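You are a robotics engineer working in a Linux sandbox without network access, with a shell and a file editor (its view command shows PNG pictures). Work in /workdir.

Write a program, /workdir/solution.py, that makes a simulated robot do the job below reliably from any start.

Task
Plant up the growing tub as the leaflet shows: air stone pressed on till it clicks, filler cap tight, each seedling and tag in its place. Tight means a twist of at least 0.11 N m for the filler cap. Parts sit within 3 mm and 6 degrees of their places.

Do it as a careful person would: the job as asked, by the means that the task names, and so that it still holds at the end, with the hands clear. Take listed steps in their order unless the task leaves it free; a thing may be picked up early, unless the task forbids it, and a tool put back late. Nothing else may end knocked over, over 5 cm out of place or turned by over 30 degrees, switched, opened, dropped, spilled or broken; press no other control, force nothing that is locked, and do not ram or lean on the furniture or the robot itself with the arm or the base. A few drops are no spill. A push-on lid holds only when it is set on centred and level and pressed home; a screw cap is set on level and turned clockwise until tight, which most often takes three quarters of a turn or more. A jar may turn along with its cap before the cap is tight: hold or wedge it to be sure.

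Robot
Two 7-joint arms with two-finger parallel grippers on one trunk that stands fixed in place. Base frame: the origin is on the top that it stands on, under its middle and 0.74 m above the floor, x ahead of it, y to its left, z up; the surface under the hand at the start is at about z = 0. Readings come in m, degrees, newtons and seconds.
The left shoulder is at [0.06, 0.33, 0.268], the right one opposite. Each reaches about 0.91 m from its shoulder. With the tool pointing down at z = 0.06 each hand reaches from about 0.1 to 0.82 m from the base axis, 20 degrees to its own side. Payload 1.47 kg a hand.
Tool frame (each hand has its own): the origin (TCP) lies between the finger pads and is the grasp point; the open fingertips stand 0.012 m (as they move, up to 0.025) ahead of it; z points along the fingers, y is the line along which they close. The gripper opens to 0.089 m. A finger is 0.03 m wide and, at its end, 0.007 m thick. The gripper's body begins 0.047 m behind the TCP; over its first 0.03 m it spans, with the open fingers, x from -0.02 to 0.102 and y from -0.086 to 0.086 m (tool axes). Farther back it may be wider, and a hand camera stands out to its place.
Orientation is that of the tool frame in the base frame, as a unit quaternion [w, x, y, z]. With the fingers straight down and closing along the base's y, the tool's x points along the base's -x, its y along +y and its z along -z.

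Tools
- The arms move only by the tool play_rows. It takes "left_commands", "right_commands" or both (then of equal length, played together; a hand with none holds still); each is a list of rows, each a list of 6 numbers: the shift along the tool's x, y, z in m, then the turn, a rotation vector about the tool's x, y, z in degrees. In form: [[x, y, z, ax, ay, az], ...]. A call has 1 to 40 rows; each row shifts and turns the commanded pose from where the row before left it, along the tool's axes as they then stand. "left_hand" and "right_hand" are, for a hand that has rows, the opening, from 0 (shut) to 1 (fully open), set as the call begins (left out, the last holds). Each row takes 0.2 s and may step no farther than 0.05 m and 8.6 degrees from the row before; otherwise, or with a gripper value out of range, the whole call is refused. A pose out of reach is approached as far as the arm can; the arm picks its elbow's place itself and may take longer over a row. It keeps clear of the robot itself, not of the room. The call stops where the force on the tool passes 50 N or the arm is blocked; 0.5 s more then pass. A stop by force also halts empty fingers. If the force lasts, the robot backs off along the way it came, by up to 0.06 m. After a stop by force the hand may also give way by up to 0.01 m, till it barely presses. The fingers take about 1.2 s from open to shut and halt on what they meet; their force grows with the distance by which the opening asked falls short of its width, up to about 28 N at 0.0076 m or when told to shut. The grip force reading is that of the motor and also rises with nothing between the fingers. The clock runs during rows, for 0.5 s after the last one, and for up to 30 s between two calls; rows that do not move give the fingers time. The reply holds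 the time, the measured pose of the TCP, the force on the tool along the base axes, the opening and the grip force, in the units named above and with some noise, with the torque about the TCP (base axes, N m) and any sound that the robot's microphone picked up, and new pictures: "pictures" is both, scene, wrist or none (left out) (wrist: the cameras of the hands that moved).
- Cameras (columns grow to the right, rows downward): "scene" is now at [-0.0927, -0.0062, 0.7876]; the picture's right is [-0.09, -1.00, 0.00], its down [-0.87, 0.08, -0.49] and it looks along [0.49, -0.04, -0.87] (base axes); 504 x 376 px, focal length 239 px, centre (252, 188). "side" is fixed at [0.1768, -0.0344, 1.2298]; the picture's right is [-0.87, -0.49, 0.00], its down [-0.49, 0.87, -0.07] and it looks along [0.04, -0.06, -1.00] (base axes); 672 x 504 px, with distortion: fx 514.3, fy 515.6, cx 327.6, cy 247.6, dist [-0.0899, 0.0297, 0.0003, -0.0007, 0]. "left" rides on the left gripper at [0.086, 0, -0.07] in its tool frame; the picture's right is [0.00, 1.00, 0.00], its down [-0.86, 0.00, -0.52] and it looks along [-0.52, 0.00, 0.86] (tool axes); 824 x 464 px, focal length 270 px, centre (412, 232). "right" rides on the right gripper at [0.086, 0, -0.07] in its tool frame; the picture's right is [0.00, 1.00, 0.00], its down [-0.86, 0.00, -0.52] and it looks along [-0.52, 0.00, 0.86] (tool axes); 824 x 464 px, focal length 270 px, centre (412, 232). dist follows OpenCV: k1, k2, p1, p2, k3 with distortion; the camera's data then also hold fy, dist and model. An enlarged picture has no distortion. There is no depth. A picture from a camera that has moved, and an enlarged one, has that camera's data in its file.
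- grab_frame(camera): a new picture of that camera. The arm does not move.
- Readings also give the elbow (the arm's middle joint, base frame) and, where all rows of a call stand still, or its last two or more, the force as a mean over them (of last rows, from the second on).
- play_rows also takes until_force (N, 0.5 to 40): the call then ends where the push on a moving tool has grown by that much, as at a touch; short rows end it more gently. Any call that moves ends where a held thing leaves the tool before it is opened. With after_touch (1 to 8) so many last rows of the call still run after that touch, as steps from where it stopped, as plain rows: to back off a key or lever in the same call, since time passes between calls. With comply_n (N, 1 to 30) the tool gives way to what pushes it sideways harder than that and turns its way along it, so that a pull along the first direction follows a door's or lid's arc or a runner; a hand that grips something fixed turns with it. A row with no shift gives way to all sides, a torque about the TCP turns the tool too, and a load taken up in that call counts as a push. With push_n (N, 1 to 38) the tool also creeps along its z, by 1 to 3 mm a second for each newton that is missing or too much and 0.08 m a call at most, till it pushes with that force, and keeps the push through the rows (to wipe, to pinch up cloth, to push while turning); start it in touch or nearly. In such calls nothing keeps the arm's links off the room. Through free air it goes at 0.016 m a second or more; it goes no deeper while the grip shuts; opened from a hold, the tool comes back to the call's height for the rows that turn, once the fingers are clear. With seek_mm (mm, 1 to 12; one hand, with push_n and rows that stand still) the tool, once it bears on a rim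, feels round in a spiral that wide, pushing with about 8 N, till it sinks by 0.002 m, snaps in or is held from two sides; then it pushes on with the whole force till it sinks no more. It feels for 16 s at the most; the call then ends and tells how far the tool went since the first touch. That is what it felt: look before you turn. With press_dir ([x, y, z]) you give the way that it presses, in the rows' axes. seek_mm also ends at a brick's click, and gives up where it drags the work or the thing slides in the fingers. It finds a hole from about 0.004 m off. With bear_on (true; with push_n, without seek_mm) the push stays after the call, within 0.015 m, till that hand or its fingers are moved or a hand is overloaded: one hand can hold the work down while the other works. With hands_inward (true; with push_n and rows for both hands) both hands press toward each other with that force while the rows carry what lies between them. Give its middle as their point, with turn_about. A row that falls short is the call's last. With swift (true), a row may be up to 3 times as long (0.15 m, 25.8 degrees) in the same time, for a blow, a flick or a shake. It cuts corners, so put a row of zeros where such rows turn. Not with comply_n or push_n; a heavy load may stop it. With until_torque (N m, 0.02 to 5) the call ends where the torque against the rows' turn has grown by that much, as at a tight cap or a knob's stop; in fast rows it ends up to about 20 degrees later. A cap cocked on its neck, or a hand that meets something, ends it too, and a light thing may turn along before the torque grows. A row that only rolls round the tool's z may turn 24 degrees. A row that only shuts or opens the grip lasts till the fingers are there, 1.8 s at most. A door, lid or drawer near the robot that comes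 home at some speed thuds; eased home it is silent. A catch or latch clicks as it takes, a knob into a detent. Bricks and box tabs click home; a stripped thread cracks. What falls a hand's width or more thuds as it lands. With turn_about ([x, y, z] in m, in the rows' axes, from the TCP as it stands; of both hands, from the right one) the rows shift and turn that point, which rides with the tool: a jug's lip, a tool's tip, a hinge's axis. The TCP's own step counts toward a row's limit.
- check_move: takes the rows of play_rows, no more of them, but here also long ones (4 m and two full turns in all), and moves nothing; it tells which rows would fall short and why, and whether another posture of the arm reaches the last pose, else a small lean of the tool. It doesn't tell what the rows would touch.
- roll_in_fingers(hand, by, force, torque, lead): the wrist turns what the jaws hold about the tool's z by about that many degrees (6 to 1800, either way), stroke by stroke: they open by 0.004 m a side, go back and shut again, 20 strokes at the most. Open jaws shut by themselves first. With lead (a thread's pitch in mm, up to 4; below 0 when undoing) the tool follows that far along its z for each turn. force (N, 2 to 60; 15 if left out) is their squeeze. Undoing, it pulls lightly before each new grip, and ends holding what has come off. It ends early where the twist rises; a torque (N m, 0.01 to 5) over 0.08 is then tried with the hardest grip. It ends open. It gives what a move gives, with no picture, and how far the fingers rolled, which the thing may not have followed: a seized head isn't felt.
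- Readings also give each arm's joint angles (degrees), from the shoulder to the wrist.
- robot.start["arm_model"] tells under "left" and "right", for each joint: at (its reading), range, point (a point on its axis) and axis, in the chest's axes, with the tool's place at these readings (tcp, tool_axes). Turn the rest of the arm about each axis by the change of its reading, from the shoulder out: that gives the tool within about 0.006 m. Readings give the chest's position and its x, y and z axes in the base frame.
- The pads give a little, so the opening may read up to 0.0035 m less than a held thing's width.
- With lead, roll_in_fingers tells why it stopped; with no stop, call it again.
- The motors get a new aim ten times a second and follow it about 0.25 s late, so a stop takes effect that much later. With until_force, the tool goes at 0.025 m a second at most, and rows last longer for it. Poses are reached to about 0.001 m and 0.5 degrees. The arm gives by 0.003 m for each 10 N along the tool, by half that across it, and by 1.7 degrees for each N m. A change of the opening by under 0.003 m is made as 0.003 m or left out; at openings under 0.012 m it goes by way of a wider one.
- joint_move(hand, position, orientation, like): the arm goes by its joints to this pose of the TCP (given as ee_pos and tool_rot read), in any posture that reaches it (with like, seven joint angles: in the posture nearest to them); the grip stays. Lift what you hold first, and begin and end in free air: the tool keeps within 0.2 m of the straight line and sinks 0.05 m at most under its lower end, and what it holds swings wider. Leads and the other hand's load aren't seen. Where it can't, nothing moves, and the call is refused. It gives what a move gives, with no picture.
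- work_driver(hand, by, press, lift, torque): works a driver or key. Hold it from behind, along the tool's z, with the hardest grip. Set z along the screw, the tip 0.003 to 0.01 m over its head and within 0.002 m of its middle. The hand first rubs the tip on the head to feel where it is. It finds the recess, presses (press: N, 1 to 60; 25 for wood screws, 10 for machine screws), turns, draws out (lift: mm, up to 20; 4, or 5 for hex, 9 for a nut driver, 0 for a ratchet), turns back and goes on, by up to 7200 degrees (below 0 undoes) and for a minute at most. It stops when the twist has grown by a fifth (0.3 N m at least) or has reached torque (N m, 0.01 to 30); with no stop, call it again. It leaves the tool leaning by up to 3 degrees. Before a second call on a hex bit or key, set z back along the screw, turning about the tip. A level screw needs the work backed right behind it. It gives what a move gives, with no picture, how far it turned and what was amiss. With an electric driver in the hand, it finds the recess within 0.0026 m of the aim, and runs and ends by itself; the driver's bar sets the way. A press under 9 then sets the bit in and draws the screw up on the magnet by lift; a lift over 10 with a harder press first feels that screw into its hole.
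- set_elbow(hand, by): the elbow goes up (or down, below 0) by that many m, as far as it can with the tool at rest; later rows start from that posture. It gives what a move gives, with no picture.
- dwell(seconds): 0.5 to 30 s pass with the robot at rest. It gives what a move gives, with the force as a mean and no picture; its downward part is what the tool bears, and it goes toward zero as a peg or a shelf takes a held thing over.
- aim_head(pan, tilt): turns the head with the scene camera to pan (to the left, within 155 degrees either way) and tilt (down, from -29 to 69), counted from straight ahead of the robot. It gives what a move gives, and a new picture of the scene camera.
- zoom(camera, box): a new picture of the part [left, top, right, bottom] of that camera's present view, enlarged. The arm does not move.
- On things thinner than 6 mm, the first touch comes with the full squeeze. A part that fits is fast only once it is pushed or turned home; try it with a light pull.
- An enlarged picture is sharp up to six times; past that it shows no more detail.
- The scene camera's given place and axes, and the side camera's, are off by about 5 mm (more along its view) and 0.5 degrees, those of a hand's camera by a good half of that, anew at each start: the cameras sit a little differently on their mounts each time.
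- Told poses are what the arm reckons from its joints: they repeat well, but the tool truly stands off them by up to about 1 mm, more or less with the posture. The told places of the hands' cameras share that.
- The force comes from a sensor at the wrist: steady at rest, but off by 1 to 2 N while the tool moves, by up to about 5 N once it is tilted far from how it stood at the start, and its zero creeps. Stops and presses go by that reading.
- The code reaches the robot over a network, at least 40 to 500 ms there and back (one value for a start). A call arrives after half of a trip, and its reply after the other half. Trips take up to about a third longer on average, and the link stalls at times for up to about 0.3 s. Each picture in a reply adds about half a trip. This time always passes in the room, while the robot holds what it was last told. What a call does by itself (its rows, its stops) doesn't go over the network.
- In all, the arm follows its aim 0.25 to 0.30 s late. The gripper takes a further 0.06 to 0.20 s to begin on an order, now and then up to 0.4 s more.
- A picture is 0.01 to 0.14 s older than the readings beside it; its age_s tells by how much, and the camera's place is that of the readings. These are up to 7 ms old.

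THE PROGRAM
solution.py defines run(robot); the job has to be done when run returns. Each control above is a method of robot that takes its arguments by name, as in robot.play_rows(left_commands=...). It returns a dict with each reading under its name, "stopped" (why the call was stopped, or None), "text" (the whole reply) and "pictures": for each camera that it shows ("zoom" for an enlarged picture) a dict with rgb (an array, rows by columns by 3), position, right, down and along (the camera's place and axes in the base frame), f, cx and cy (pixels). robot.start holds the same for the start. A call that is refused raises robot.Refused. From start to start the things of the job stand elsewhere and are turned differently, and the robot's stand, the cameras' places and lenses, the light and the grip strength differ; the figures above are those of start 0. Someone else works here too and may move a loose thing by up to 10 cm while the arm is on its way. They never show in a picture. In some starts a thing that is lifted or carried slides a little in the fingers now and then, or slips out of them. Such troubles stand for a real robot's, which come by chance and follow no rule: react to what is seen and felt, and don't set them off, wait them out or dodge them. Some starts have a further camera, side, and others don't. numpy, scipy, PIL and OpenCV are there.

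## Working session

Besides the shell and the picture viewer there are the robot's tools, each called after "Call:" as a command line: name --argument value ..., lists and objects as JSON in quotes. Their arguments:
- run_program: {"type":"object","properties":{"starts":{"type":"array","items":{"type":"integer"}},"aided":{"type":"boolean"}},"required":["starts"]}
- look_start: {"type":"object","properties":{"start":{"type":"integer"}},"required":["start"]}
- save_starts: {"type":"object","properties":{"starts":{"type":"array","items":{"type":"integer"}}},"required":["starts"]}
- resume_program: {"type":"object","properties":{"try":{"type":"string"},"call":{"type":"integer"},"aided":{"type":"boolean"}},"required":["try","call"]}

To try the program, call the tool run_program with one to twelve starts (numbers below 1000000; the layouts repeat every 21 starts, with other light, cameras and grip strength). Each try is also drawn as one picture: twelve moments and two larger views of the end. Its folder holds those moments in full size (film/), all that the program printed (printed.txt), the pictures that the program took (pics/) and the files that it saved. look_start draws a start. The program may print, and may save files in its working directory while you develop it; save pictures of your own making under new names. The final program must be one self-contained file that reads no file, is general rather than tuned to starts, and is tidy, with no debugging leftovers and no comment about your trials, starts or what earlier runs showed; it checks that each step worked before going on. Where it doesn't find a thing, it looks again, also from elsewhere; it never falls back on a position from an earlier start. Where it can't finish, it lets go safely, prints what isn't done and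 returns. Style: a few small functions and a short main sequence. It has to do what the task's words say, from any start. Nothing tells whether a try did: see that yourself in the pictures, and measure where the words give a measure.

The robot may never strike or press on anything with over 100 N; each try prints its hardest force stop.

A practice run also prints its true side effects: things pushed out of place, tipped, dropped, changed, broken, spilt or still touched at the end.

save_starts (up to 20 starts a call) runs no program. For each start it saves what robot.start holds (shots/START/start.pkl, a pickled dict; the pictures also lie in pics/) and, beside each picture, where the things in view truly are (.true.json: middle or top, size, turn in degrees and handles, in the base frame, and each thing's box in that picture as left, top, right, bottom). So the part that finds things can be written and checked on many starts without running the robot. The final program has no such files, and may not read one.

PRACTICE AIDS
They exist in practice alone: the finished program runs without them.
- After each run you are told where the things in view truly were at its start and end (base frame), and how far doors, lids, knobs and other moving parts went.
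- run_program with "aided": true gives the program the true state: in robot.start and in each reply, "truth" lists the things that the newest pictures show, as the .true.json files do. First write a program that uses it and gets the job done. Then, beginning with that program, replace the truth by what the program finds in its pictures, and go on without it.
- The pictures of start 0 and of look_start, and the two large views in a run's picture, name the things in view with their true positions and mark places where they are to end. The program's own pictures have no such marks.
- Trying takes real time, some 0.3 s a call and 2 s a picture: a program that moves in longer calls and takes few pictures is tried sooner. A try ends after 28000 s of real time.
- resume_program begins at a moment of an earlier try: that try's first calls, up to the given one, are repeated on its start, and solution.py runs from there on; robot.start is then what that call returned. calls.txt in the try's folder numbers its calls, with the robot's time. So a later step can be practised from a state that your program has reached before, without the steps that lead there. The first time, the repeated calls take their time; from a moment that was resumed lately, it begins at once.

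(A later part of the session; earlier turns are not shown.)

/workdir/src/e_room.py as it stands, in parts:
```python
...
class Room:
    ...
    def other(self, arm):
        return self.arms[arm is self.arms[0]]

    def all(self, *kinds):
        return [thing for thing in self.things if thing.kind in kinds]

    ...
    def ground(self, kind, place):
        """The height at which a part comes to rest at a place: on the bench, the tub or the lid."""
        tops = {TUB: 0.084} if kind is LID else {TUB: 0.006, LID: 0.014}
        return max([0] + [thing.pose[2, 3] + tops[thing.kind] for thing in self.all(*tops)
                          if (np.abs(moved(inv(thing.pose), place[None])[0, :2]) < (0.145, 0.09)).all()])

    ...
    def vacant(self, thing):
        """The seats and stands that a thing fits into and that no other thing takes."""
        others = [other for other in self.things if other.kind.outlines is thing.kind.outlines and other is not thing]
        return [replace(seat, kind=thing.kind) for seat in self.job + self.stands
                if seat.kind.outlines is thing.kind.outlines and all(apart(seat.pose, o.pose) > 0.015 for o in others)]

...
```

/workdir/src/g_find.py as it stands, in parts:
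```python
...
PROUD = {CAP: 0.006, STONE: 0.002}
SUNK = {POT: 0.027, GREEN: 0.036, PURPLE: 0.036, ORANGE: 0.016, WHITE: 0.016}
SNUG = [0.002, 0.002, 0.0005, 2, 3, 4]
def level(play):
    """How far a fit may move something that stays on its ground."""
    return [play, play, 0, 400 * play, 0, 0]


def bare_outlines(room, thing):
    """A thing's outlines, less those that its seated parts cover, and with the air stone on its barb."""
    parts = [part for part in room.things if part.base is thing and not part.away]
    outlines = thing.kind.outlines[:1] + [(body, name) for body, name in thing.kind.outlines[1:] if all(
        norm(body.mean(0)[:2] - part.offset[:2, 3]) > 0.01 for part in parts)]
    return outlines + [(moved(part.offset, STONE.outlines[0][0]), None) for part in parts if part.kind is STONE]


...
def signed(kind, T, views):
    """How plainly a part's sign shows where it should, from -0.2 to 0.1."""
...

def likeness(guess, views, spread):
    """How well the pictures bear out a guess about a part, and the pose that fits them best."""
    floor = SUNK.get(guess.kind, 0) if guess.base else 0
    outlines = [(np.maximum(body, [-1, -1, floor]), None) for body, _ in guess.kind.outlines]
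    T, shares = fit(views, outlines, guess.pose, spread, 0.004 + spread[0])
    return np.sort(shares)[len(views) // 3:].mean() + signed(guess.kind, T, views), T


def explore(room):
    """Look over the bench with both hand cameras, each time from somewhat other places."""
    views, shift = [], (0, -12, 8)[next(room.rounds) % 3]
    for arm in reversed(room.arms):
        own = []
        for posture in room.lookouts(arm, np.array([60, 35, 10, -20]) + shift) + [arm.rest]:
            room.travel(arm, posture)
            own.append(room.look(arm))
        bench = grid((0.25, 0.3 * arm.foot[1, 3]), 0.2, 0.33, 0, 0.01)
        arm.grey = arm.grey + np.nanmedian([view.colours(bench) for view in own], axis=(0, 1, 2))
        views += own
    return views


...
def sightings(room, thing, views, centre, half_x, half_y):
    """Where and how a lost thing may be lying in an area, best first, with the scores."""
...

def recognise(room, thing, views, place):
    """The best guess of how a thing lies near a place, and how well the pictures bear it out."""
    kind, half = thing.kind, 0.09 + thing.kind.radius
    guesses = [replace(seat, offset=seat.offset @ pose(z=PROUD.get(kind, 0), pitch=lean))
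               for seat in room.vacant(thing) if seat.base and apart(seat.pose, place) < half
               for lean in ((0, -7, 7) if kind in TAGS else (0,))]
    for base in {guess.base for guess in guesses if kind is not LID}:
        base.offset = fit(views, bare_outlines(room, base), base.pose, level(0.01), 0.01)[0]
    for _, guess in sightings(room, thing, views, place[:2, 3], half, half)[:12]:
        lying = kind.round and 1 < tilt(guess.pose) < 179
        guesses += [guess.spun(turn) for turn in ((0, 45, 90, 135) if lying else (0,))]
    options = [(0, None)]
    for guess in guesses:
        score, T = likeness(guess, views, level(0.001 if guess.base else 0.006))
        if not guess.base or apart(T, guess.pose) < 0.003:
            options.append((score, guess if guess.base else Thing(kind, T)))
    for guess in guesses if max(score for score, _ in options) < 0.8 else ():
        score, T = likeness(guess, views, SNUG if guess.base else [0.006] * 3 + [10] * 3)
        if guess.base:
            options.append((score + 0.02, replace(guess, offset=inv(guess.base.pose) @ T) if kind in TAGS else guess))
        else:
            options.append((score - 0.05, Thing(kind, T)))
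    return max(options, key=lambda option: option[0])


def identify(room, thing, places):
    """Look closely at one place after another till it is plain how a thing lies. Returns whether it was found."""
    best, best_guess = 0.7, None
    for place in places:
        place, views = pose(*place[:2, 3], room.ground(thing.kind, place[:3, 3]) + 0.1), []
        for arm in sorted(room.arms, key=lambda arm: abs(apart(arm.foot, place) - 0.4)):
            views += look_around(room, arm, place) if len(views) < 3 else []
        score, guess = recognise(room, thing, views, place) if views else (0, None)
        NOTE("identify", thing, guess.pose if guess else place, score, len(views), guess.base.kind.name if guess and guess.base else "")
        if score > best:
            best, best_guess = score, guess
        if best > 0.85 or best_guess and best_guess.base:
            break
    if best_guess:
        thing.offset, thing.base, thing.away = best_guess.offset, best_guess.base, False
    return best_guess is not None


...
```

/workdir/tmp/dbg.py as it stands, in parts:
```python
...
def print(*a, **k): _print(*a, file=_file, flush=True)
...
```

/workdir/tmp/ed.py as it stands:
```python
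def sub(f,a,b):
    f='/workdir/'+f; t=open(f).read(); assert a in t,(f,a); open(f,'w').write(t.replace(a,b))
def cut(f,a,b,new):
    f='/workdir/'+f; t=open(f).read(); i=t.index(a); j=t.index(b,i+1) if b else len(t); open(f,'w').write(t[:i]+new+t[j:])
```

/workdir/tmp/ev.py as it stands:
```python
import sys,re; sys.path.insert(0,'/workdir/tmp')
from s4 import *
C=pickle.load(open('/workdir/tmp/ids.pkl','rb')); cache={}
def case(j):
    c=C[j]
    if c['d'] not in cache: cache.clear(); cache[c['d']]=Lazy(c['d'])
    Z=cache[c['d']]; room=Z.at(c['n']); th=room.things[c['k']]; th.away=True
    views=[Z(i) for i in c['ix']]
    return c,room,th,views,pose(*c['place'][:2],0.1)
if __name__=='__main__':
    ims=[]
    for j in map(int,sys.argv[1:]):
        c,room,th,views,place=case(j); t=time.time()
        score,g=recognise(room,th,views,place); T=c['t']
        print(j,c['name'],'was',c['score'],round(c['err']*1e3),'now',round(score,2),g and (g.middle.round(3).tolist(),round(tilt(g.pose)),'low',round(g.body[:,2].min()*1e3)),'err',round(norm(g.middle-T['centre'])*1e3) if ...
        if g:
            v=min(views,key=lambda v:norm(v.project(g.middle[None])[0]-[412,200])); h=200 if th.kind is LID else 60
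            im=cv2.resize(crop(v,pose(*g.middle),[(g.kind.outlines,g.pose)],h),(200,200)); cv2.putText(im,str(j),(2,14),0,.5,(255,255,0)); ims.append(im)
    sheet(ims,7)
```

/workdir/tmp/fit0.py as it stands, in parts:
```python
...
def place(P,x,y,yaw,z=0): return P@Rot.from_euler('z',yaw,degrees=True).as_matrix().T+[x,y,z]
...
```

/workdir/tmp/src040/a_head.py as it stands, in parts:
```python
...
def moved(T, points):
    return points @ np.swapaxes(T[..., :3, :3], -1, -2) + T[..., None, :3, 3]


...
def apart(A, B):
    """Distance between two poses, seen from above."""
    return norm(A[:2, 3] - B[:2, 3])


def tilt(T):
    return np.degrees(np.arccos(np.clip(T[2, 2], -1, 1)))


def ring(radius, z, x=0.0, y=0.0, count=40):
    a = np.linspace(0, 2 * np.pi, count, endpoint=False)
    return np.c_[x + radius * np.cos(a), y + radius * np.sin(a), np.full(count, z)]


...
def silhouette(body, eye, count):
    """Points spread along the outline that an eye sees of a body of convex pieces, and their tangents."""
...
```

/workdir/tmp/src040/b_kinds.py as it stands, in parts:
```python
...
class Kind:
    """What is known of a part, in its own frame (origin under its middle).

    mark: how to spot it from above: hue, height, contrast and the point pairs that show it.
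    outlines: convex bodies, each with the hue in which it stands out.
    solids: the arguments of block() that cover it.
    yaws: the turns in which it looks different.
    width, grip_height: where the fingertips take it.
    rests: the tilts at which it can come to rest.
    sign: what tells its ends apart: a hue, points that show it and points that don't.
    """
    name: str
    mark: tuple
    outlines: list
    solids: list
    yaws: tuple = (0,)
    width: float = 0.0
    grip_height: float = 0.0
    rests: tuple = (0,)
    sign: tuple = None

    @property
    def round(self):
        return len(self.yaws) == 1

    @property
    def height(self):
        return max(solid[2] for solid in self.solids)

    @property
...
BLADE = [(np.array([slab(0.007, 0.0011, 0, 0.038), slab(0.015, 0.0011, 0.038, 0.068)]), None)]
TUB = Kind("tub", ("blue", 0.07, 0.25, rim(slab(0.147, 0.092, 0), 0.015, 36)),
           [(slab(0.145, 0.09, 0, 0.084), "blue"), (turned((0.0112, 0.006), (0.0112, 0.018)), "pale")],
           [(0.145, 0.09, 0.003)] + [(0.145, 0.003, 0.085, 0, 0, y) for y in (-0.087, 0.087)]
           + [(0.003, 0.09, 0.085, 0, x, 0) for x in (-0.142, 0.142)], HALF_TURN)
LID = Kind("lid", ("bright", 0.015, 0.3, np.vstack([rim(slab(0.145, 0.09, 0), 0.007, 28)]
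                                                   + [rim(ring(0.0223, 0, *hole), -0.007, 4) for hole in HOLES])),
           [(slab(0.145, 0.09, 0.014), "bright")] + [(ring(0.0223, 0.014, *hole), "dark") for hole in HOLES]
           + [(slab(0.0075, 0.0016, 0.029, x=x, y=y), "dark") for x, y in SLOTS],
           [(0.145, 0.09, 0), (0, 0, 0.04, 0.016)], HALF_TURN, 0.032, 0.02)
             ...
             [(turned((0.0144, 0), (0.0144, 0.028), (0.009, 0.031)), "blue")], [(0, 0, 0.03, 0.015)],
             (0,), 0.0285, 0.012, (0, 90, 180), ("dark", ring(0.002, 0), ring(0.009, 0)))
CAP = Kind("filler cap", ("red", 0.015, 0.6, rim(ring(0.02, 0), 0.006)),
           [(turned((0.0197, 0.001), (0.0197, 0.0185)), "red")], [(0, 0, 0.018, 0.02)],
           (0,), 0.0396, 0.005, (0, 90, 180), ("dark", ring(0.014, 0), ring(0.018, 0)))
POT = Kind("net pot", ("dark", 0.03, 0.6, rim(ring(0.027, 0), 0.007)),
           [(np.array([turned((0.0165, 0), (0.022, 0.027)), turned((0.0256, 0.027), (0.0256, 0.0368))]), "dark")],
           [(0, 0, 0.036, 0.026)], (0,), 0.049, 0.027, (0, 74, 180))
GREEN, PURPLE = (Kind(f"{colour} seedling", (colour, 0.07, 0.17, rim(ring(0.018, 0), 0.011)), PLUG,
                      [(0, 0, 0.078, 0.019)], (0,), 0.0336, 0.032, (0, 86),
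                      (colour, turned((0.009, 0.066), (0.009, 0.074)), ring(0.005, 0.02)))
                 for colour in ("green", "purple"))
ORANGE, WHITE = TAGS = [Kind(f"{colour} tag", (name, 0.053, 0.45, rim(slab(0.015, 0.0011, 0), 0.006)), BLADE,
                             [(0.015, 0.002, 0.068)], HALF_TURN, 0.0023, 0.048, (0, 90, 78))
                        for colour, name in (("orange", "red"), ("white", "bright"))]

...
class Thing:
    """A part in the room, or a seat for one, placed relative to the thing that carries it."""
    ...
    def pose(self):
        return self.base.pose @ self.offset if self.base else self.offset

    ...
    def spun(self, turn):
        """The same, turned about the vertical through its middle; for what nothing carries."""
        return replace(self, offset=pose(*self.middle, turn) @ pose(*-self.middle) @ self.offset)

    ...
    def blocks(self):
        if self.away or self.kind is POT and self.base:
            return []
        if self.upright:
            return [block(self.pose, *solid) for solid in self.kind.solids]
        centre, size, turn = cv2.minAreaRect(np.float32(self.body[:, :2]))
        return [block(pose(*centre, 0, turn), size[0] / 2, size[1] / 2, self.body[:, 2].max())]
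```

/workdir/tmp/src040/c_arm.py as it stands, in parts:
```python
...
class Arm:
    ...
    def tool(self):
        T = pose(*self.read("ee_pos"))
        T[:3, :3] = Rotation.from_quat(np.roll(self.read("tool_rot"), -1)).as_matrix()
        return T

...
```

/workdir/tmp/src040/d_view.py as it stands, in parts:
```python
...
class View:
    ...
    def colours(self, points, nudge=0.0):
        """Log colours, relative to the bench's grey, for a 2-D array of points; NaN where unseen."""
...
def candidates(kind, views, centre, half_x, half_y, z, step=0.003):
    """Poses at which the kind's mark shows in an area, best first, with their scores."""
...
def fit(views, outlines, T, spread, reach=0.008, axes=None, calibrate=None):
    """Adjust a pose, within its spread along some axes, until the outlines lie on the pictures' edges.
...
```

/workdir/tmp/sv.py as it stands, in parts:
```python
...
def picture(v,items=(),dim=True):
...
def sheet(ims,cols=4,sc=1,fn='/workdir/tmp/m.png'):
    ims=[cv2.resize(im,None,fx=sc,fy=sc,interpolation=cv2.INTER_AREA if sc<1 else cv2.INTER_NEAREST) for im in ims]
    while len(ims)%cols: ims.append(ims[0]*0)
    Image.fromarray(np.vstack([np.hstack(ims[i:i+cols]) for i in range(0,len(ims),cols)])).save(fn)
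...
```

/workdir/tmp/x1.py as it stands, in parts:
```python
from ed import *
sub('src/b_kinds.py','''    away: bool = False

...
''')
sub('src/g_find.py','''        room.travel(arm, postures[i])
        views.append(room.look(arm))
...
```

```bash
cd /workdir; python3 - <<'E'
import sys; sys.path.insert(0,'tmp')
from ed import *
sub('src/b_kinds.py','''    sign: what tells its ends apart: a hue, points that show it and points that don't.
''','''    sign: what tells its ends apart: a hue, points that show it and points that don't.
    tone: its log colour, relative to the bench's grey.
''')
sub('src/b_kinds.py','''    sign: tuple = None
''','''    sign: tuple = None
    tone: tuple = None
''')
sub('src/b_kinds.py','("dark", ring(0.002, 0), ring(0.009, 0)))','("dark", ring(0.002, 0), ring(0.009, 0)), (-0.7, -0.35, -0.1))')
sub('src/b_kinds.py','("dark", ring(0.014, 0), ring(0.018, 0)))','("dark", ring(0.014, 0), ring(0.018, 0)), (0.25, -0.68, -0.72))')
sub('src/b_kinds.py','0.049, 0.027, (0, 74, 180))','0.049, 0.027, (0, 74, 180), None, (-1.35, -1.4, -1.4))')
sub('src/b_kinds.py','ring(0.005, 0.02)))','ring(0.005, 0.02)), (-1.05, -1.22, -1.37))')
sub('src/b_kinds.py','''0.0023, 0.048, (0, 90, 78))
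                        for colour, name in (("orange", "red"), ("white", "bright"))]''','''0.0023, 0.048, (0, 90, 78), None, tone)
                        for colour, name, tone in (("orange", "red", (-0.15, -0.75, -1.35)), ("white", "bright", (0.1, 0.1, 0.05)))]''')
cut('src/g_find.py','def likeness(','def explore(','''def off_tone(thing, views):
    """How far the colour inside a loose part's outline is from its own, from 0 to 1."""
    if not thing.kind.tone:
        return 0
    body = moved(thing.pose, BLADE[0][0][1]) if thing.kind in TAGS else thing.body
    spots = [0.6 * silhouette(body, view.told[:3, 3], 24)[0] + 0.4 * body.mean(0) for view in views]
    errors = np.vstack([view.colours(points[None])[0] for view, points in zip(views, spots)]) - thing.kind.tone
    errors -= 0.8 * errors.mean(1, keepdims=True) * 1.1
    return np.nan_to_num(np.clip(2 * np.nanpercentile(norm(errors, axis=1), 30) - 0.24, 0, 1), nan=1)


def likeness(guess, views, spread):
    """How well the pictures that show the place bear out a guess about a part, and the pose that fits them best."""
    floor = SUNK.get(guess.kind, 0) if guess.base else 0
    outlines = [(np.maximum(body, [-1, -1, floor]), None) for body, _ in guess.kind.outlines]
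    T, shares = fit(views, outlines, guess.pose, spread, 0.004 + spread[0])
    shares = np.sort(shares)[min(np.sum(shares == 0), len(views) // 2):]
    return shares[len(shares) // 3:].mean() + signed(guess.kind, T, views), T


''')
sub('src/g_find.py','errors -= 0.8 * errors.mean(1, keepdims=True) * 1.1','errors -= 0.87 * errors.mean(1, keepdims=True)')
cut('src/g_find.py','def recognise(','def identify(','''def weigh(room, guess, views, loose):
    """Fit a guess to the pictures, on its ground or seat or else loosely. Returns its score and the fitted guess."""
    if guess.base:
        score, T = likeness(guess, views, SNUG if loose else level(0.001))
        if loose and guess.kind in TAGS:
            guess = replace(guess, offset=inv(guess.base.pose) @ T)
        return (score + 0.02 * loose) * (loose or apart(T, guess.pose) < 0.003), guess
    score, T = likeness(guess, views, [0.006] * 3 + [10] * 3 if loose else level(0.006))
    guess = Thing(guess.kind, T)
    sunk = guess.body[:, 2].min() < room.ground(guess.kind, guess.middle) - 0.006
    return score - 0.05 * loose - off_tone(guess, views) - sunk, guess


def recognise(room, thing, views, place):
    """The best guess of how a thing lies near a place, and how well the pictures bear it out."""
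    kind, half = thing.kind, 0.09 + thing.kind.radius
    guesses = [replace(seat, offset=seat.offset @ pose(z=PROUD.get(kind, 0), pitch=lean))
               for seat in room.vacant(thing) if seat.base and apart(seat.pose, place) < half
               for lean in ((0, -7, 7) if kind in TAGS else (0,))]
    for base in {guess.base for guess in guesses if kind is not LID}:
        base.offset = fit(views, bare_outlines(room, base), base.pose, level(0.01), 0.01)[0]
    for view in views:
        view.screens = [solid for other in room.all(TUB, LID) if kind is not LID for solid in other.blocks()]
    for _, guess in sightings(room, thing, views, place[:2, 3], half, half)[:12]:
        lying = kind.round and 1 < tilt(guess.pose) < 179
        guesses += [guess.spun(turn) for turn in ((0, 45, 90, 135) if lying else (0,))]
    options = [(0, None)]
    for loose in (False, True):
        if max(score for score, _ in options) < 0.8:
            options += [weigh(room, guess, views, loose) for guess in guesses]
    return max(options, key=lambda option: option[0])


''')
sub('src/g_find.py','if best > 0.85 or best_guess','if best > 0.82 + 0.03 * thing.mishaps or best_guess')
E
python3 tmp/ev.py 43 163 14 92 171 187 220 190 184 285 249 134
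```

```text
43 net pot was 1.0 86 now 0.9 ([0.38, 0.0, 0.108], 180, 'low', 89) err 27 0 6s
163 net pot was 0.97 -1000 now 0.81 ([0.2, -0.157, 0.108], 180, 'low', 89) err None None 7s
14 net pot was 1.0 -1000 now 0.7 ([0.34, -0.124, 0.108], 180, 'low', 89) err None None 15s
92 net pot was 1.0 -1000 now 0.66 ([0.389, 0.123, 0.108], 180, 'low', 89) err None None 11s
171 filler cap was 0.88 166 now 1.0 ([0.258, 0.127, 0.02], 90, 'low', 0) err 1 90 7s
187 air stone was 0.72 -1000 now 0.83 ([0.149, -0.304, 0.014], 90, 'low', 0) err None None 7s
220 white tag was 0.59 -1000 now 0.75 ([0.307, -0.441, 0.034], 0, 'low', 0) err None None 6s
190 air stone was 0.62 48 now 0.94 ([0.136, -0.303, 0.014], 90, 'low', 0) err 2 90 6s
184 air stone was 0.74 1 now 0.93 ([0.138, -0.305, 0.014], 90, 'low', 0) err 1 90 6s
285 purple seedling was 0.59 30 now 0.77 ([0.258, -0.166, 0.017], 86, 'low', 0) err 99 86 16s
249 orange tag was 0.86 44 now 0.82 ([0.477, -0.234, 0.001], 90, 'low', 0) err 2 93 4s
134 filler cap was 0.89 177 now 0.38 ([0.279, 0.145, 0.115], 0, 'low', 107) err 129 0 14s
```

View /workdir/tmp/m.png

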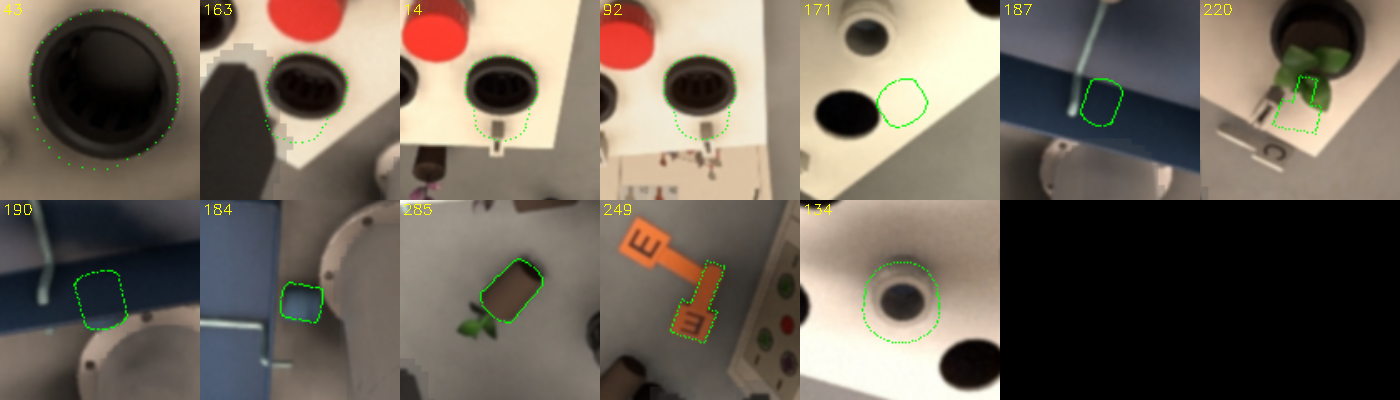

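```bash
cd /workdir; cat > tmp/ev3.py <<'E'
import sys; sys.path.insert(0,'/workdir/tmp')
from ev import *
J=[j for j,c in enumerate(C) if c['t'] and c['name']!='lid']; part=int(sys.argv[1]); J=J[:len(J)//2] if part==0 else J[len(J)//2:]
for j in J:
    c,room,th,views,place=case(j); score,g=recognise(room,th,views,place); T=c['t']
    print(j,c['name'],'was',c['score'],round(c['err']*1e3),'now',round(score,2),'err',round(norm(g.middle-T['centre'])*1e3) if g else None,g and round(tilt(g.pose)),T['tilt'],g and bool(g.base),flush=True)
E
(python3 tmp/ev3.py 0 > tmp/ev3_0.txt 2>&1; python3 tmp/ev3.py 1 > tmp/ev3_1.txt 2>&1) & 
cat > tmp/v.py <<'E'
import sys; sys.path.insert(0,'/workdir/tmp')
from ev import *
for j,c in enumerate(C):
    if c['name']=='lid': print(j,c['d'],c['n'],c['place'].round(3),c['t'] and (c['t']['centre'],c['t']['yaw'],c['t']['tilt']),c['score'],len(c['ix']))
j=[j for j,c in enumerate(C) if c['name']=='lid' and c['t'] and c['t']['tilt']>5][0]
c,room,th,views,place=case(j); sheet([picture(v) for v in views],2,.8)
E
python3 tmp/v.py
```

```text
76 027_start65 220 [0.332 0.404 0.099] ([0.332, 0.404, 0.02], -176.0, 0) 0.99 6
77 027_start65 299 [0.331 0.074 0.183] ([0.329, 0.075, 0.095], -172.0, 0) 0.99 6
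101 027_start66 230 [ 0.388 -0.041  0.1  ] ([0.39, -0.021, 0.067], -127.0, 17) 0.31 6
102 027_start66 252 [0.39  0.065 0.1  ] ([0.39, -0.021, 0.067], -127.0, 17) 0.32 6
103 027_start66 274 [ 0.312 -0.23   0.184] None 0.31 6
104 027_start66 295 [ 0.469 -0.007  0.1  ] ([0.39, -0.021, 0.067], -127.0, 17) 0.28 6
105 027_start66 317 [0.47  0.08  0.099] ([0.39, -0.021, 0.067], -127.0, 17) 0.33 6
106 027_start66 339 [ 0.468 -0.074  0.102] ([0.394, -0.017, 0.068], -128.0, 21) 0.32 6
107 027_start66 360 [ 0.338 -0.1    0.14 ] ([0.39, -0.017, 0.066], -127.0, 17) 0.33 6
108 027_start66 466 [ 0.327 -0.139  0.118] None 0.28 6
109 027_start66 487 [ 0.389 -0.115  0.1  ] ([0.393, -0.007, 0.065], -127.0, 16) 0.31 6
110 027_start66 508 [ 0.317 -0.049  0.1  ] ([0.393, -0.004, 0.065], -127.0, 16) 0.31 6
111 027_start66 529 [ 0.461 -0.013  0.099] ([0.394, -0.005, 0.064], -127.0, 16) 0.29 6
112 027_start66 570 [ 0.388 -0.042  0.101] ([0.394, -0.004, 0.064], -127.0, 16) 0.35 6
113 027_start66 592 [0.391 0.065 0.1  ] ([0.394, -0.004, 0.064], -127.0, 16) 0.32 6
114 027_start66 635 [ 0.461 -0.004  0.099] ([0.394, -0.004, 0.064], -127.0, 16) 0.28 6
115 027_start66 657 [0.352 0.008 0.1  ] ([0.394, -0.004, 0.064], -127.0, 16) 0.42 6
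116 027_start66 679 [ 0.343 -0.085  0.14 ] ([0.394, -0.004, 0.064], -127.0, 16) 0.35 6
117 027_start66 701 [0.473 0.102 0.1  ] ([0.394, -0.004, 0.064], -127.0, 16) 0.31 6
118 027_start66 765 [0.391 0.064 0.1  ] ([0.394, -0.004, 0.064], -127.0, 16) 0.3 6
119 027_start66 808 [ 0.323 -0.13   0.108] None 0.3 6
120 027_start66 830 [0.472 0.098 0.1  ] ([0.396, 0.001, 0.064], -126.0, 16) 0.36 6
121 027_start66 851 [0.467 0.004 0.1  ] ([0.396, 0.001, 0.064], -126.0, 16) 0.26 6
122 027_start66 873 [ 0.374 -0.175  0.184] None 0.32 6
277 027_start94 168 [0.494 0.4   0.1  ] ([0.493, 0.4, 0.02], 21.0, 0) 1.0 6
```

View /workdir/tmp/m.png

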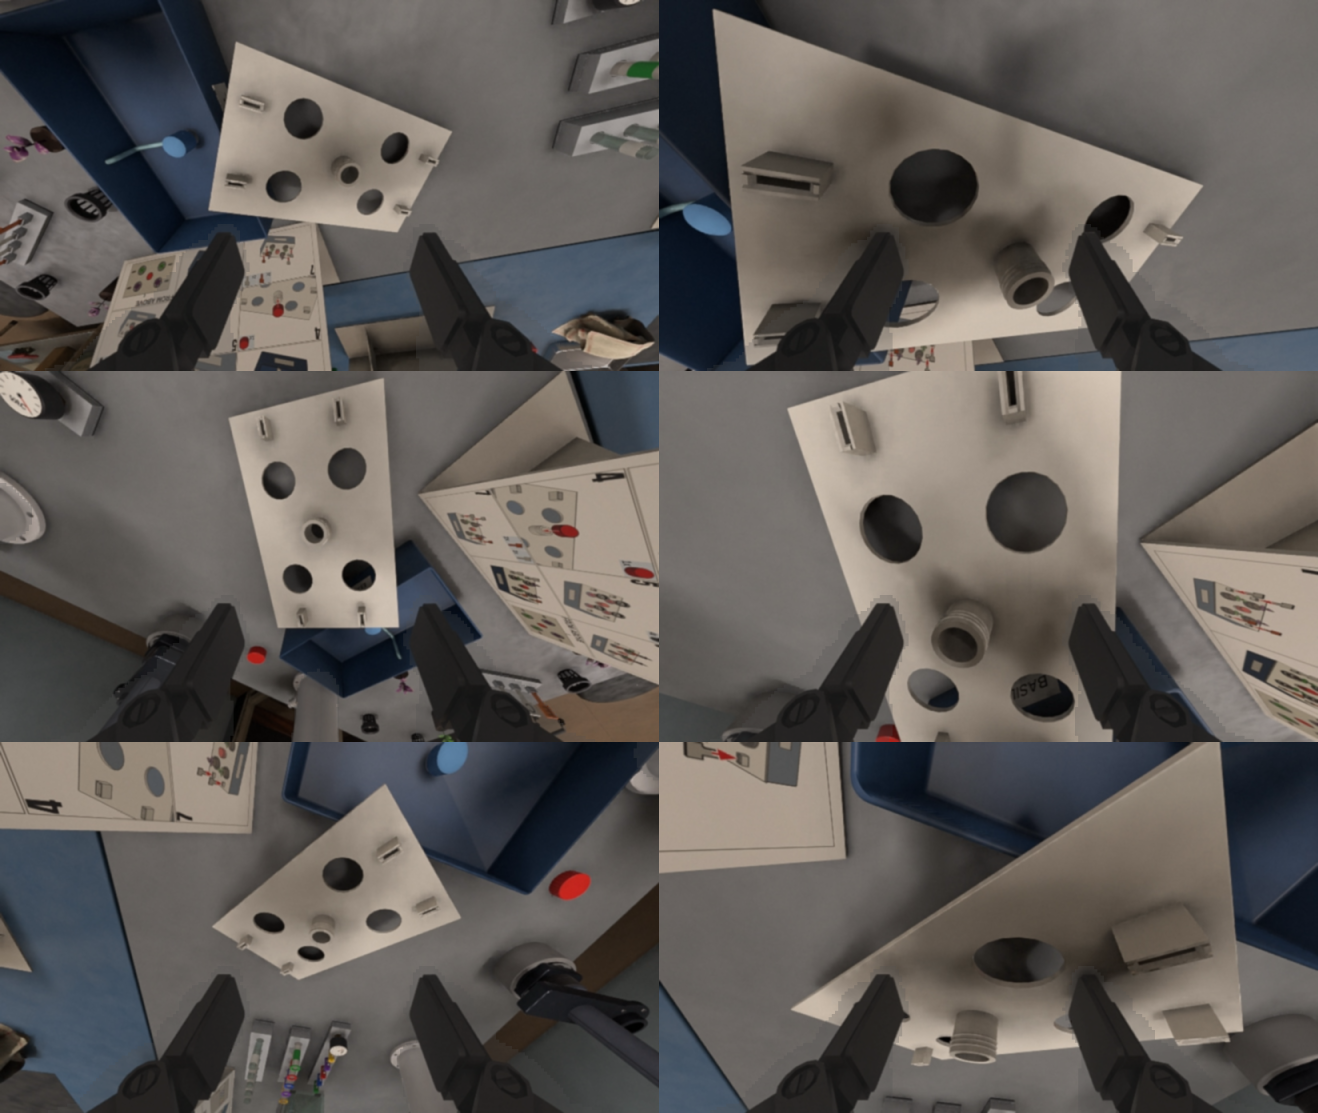

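```bash
cd /workdir; cat > tmp/ev4.py <<'E'
import sys; sys.path.insert(0,'/workdir/tmp')
from ev import *
for j in (101,102,104,105,109,111,115,116,103,76,77):
    c,room,th,views,place=case(j); T0=c['t']; out=[]; t0=time.time()
    for z in (0.045,):
        for sc,T in candidates(LID,views,place[:2,3],.26,.26,z)[:3]:
            res=[]
            for tip in (pose(),):
                G=T@tip; V=[v for v in views if v.tool[2,3]>.17]
                for reach in (0.04,0.02):
                    G,sh=fit(V,LID.outlines[:1]+LID.outlines[1:5]*(reach<.03),G,[.03]*3+[15]*3,reach)
                s,G=likeness(Thing(LID,G),views,[.006]*3+[10]*3)
                res.append((round(s,2),round(tilt(G)),round(norm(Thing(LID,G).middle-T0['centre'])*1e3) if T0 else None))
            out.append((round(float(sc),2),round(norm(T[:2,3]-T0['centre'][:2])*1e3) if T0 else None,res))
    print(j,out,round(time.time()-t0),flush=True)
E
python3 tmp/ev4.py
```

```text
101 [(0.74, 10, [(np.float64(0.96), 17, 1)]), (0.44, 118, [(np.float64(0.22), 17, 96)]), (0.43, 130, [(np.float64(0.21), 17, 95)])] 8
102 [(0.75, 19, [(np.float64(0.97), 17, 1)]), (0.57, 136, [(np.float64(0.2), 15, 100)]), (0.44, 94, [(np.float64(0.45), 16, 87)])] 8
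104 [(0.66, 18, [(np.float64(0.95), 17, 1)]), (0.62, 118, [(np.float64(0.19), 9, 87)]), (0.61, 150, [(np.float64(0.25), 19, 71)])] 8
105 [(0.81, 3, [(np.float64(0.98), 17, 1)]), (0.51, 146, [(np.float64(0.25), 19, 93)]), (0.42, 62, [(np.float64(0.26), 33, 95)])] 7
109 [(0.63, 2, [(np.float64(0.87), 16, 2)]), (0.44, 301, [(np.float64(0.24), 19, 292)]), (0.43, 227, [(np.float64(0.3), 22, 252)])] 8
111 [(0.73, 9, [(np.float64(0.95), 16, 1)]), (0.58, 140, [(np.float64(0.25), 17, 98)]), (0.43, 147, [(np.float64(0.26), 18, 147)])] 6
115 [(0.83, 10, [(np.float64(0.97), 16, 1)]), (0.48, 138, [(np.float64(0.23), 15, 99)]), (0.43, 150, [(np.float64(0.21), 8, 138)])] 6
116 [(0.59, 5, [(np.float64(0.95), 16, 1)]), (0.4, 232, [(np.float64(0.26), 20, 213)]), (0.39, 81, [(np.float64(0.28), 16, 80)])] 6
103 [(0.59, None, [(np.float64(0.94), 17, None)]), (0.4, None, [(np.float64(0.27), 12, None)]), (0.4, None, [(np.float64(0.23), 20, None)])] 10
76 [(0.36, 16, [(np.float64(0.99), 0, 1)]), (0.34, 127, [(np.float64(0.22), 21, 139)]), (0.32, 93, [(np.float64(0.19), 17, 81)])] 6
77 [(0.48, 13, [(np.float64(0.99), 0, 0)]), (0.47, 239, [(np.float64(0.45), 12, 236)]), (0.45, 164, [(np.float64(0.49), 2, 133)])] 9
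```

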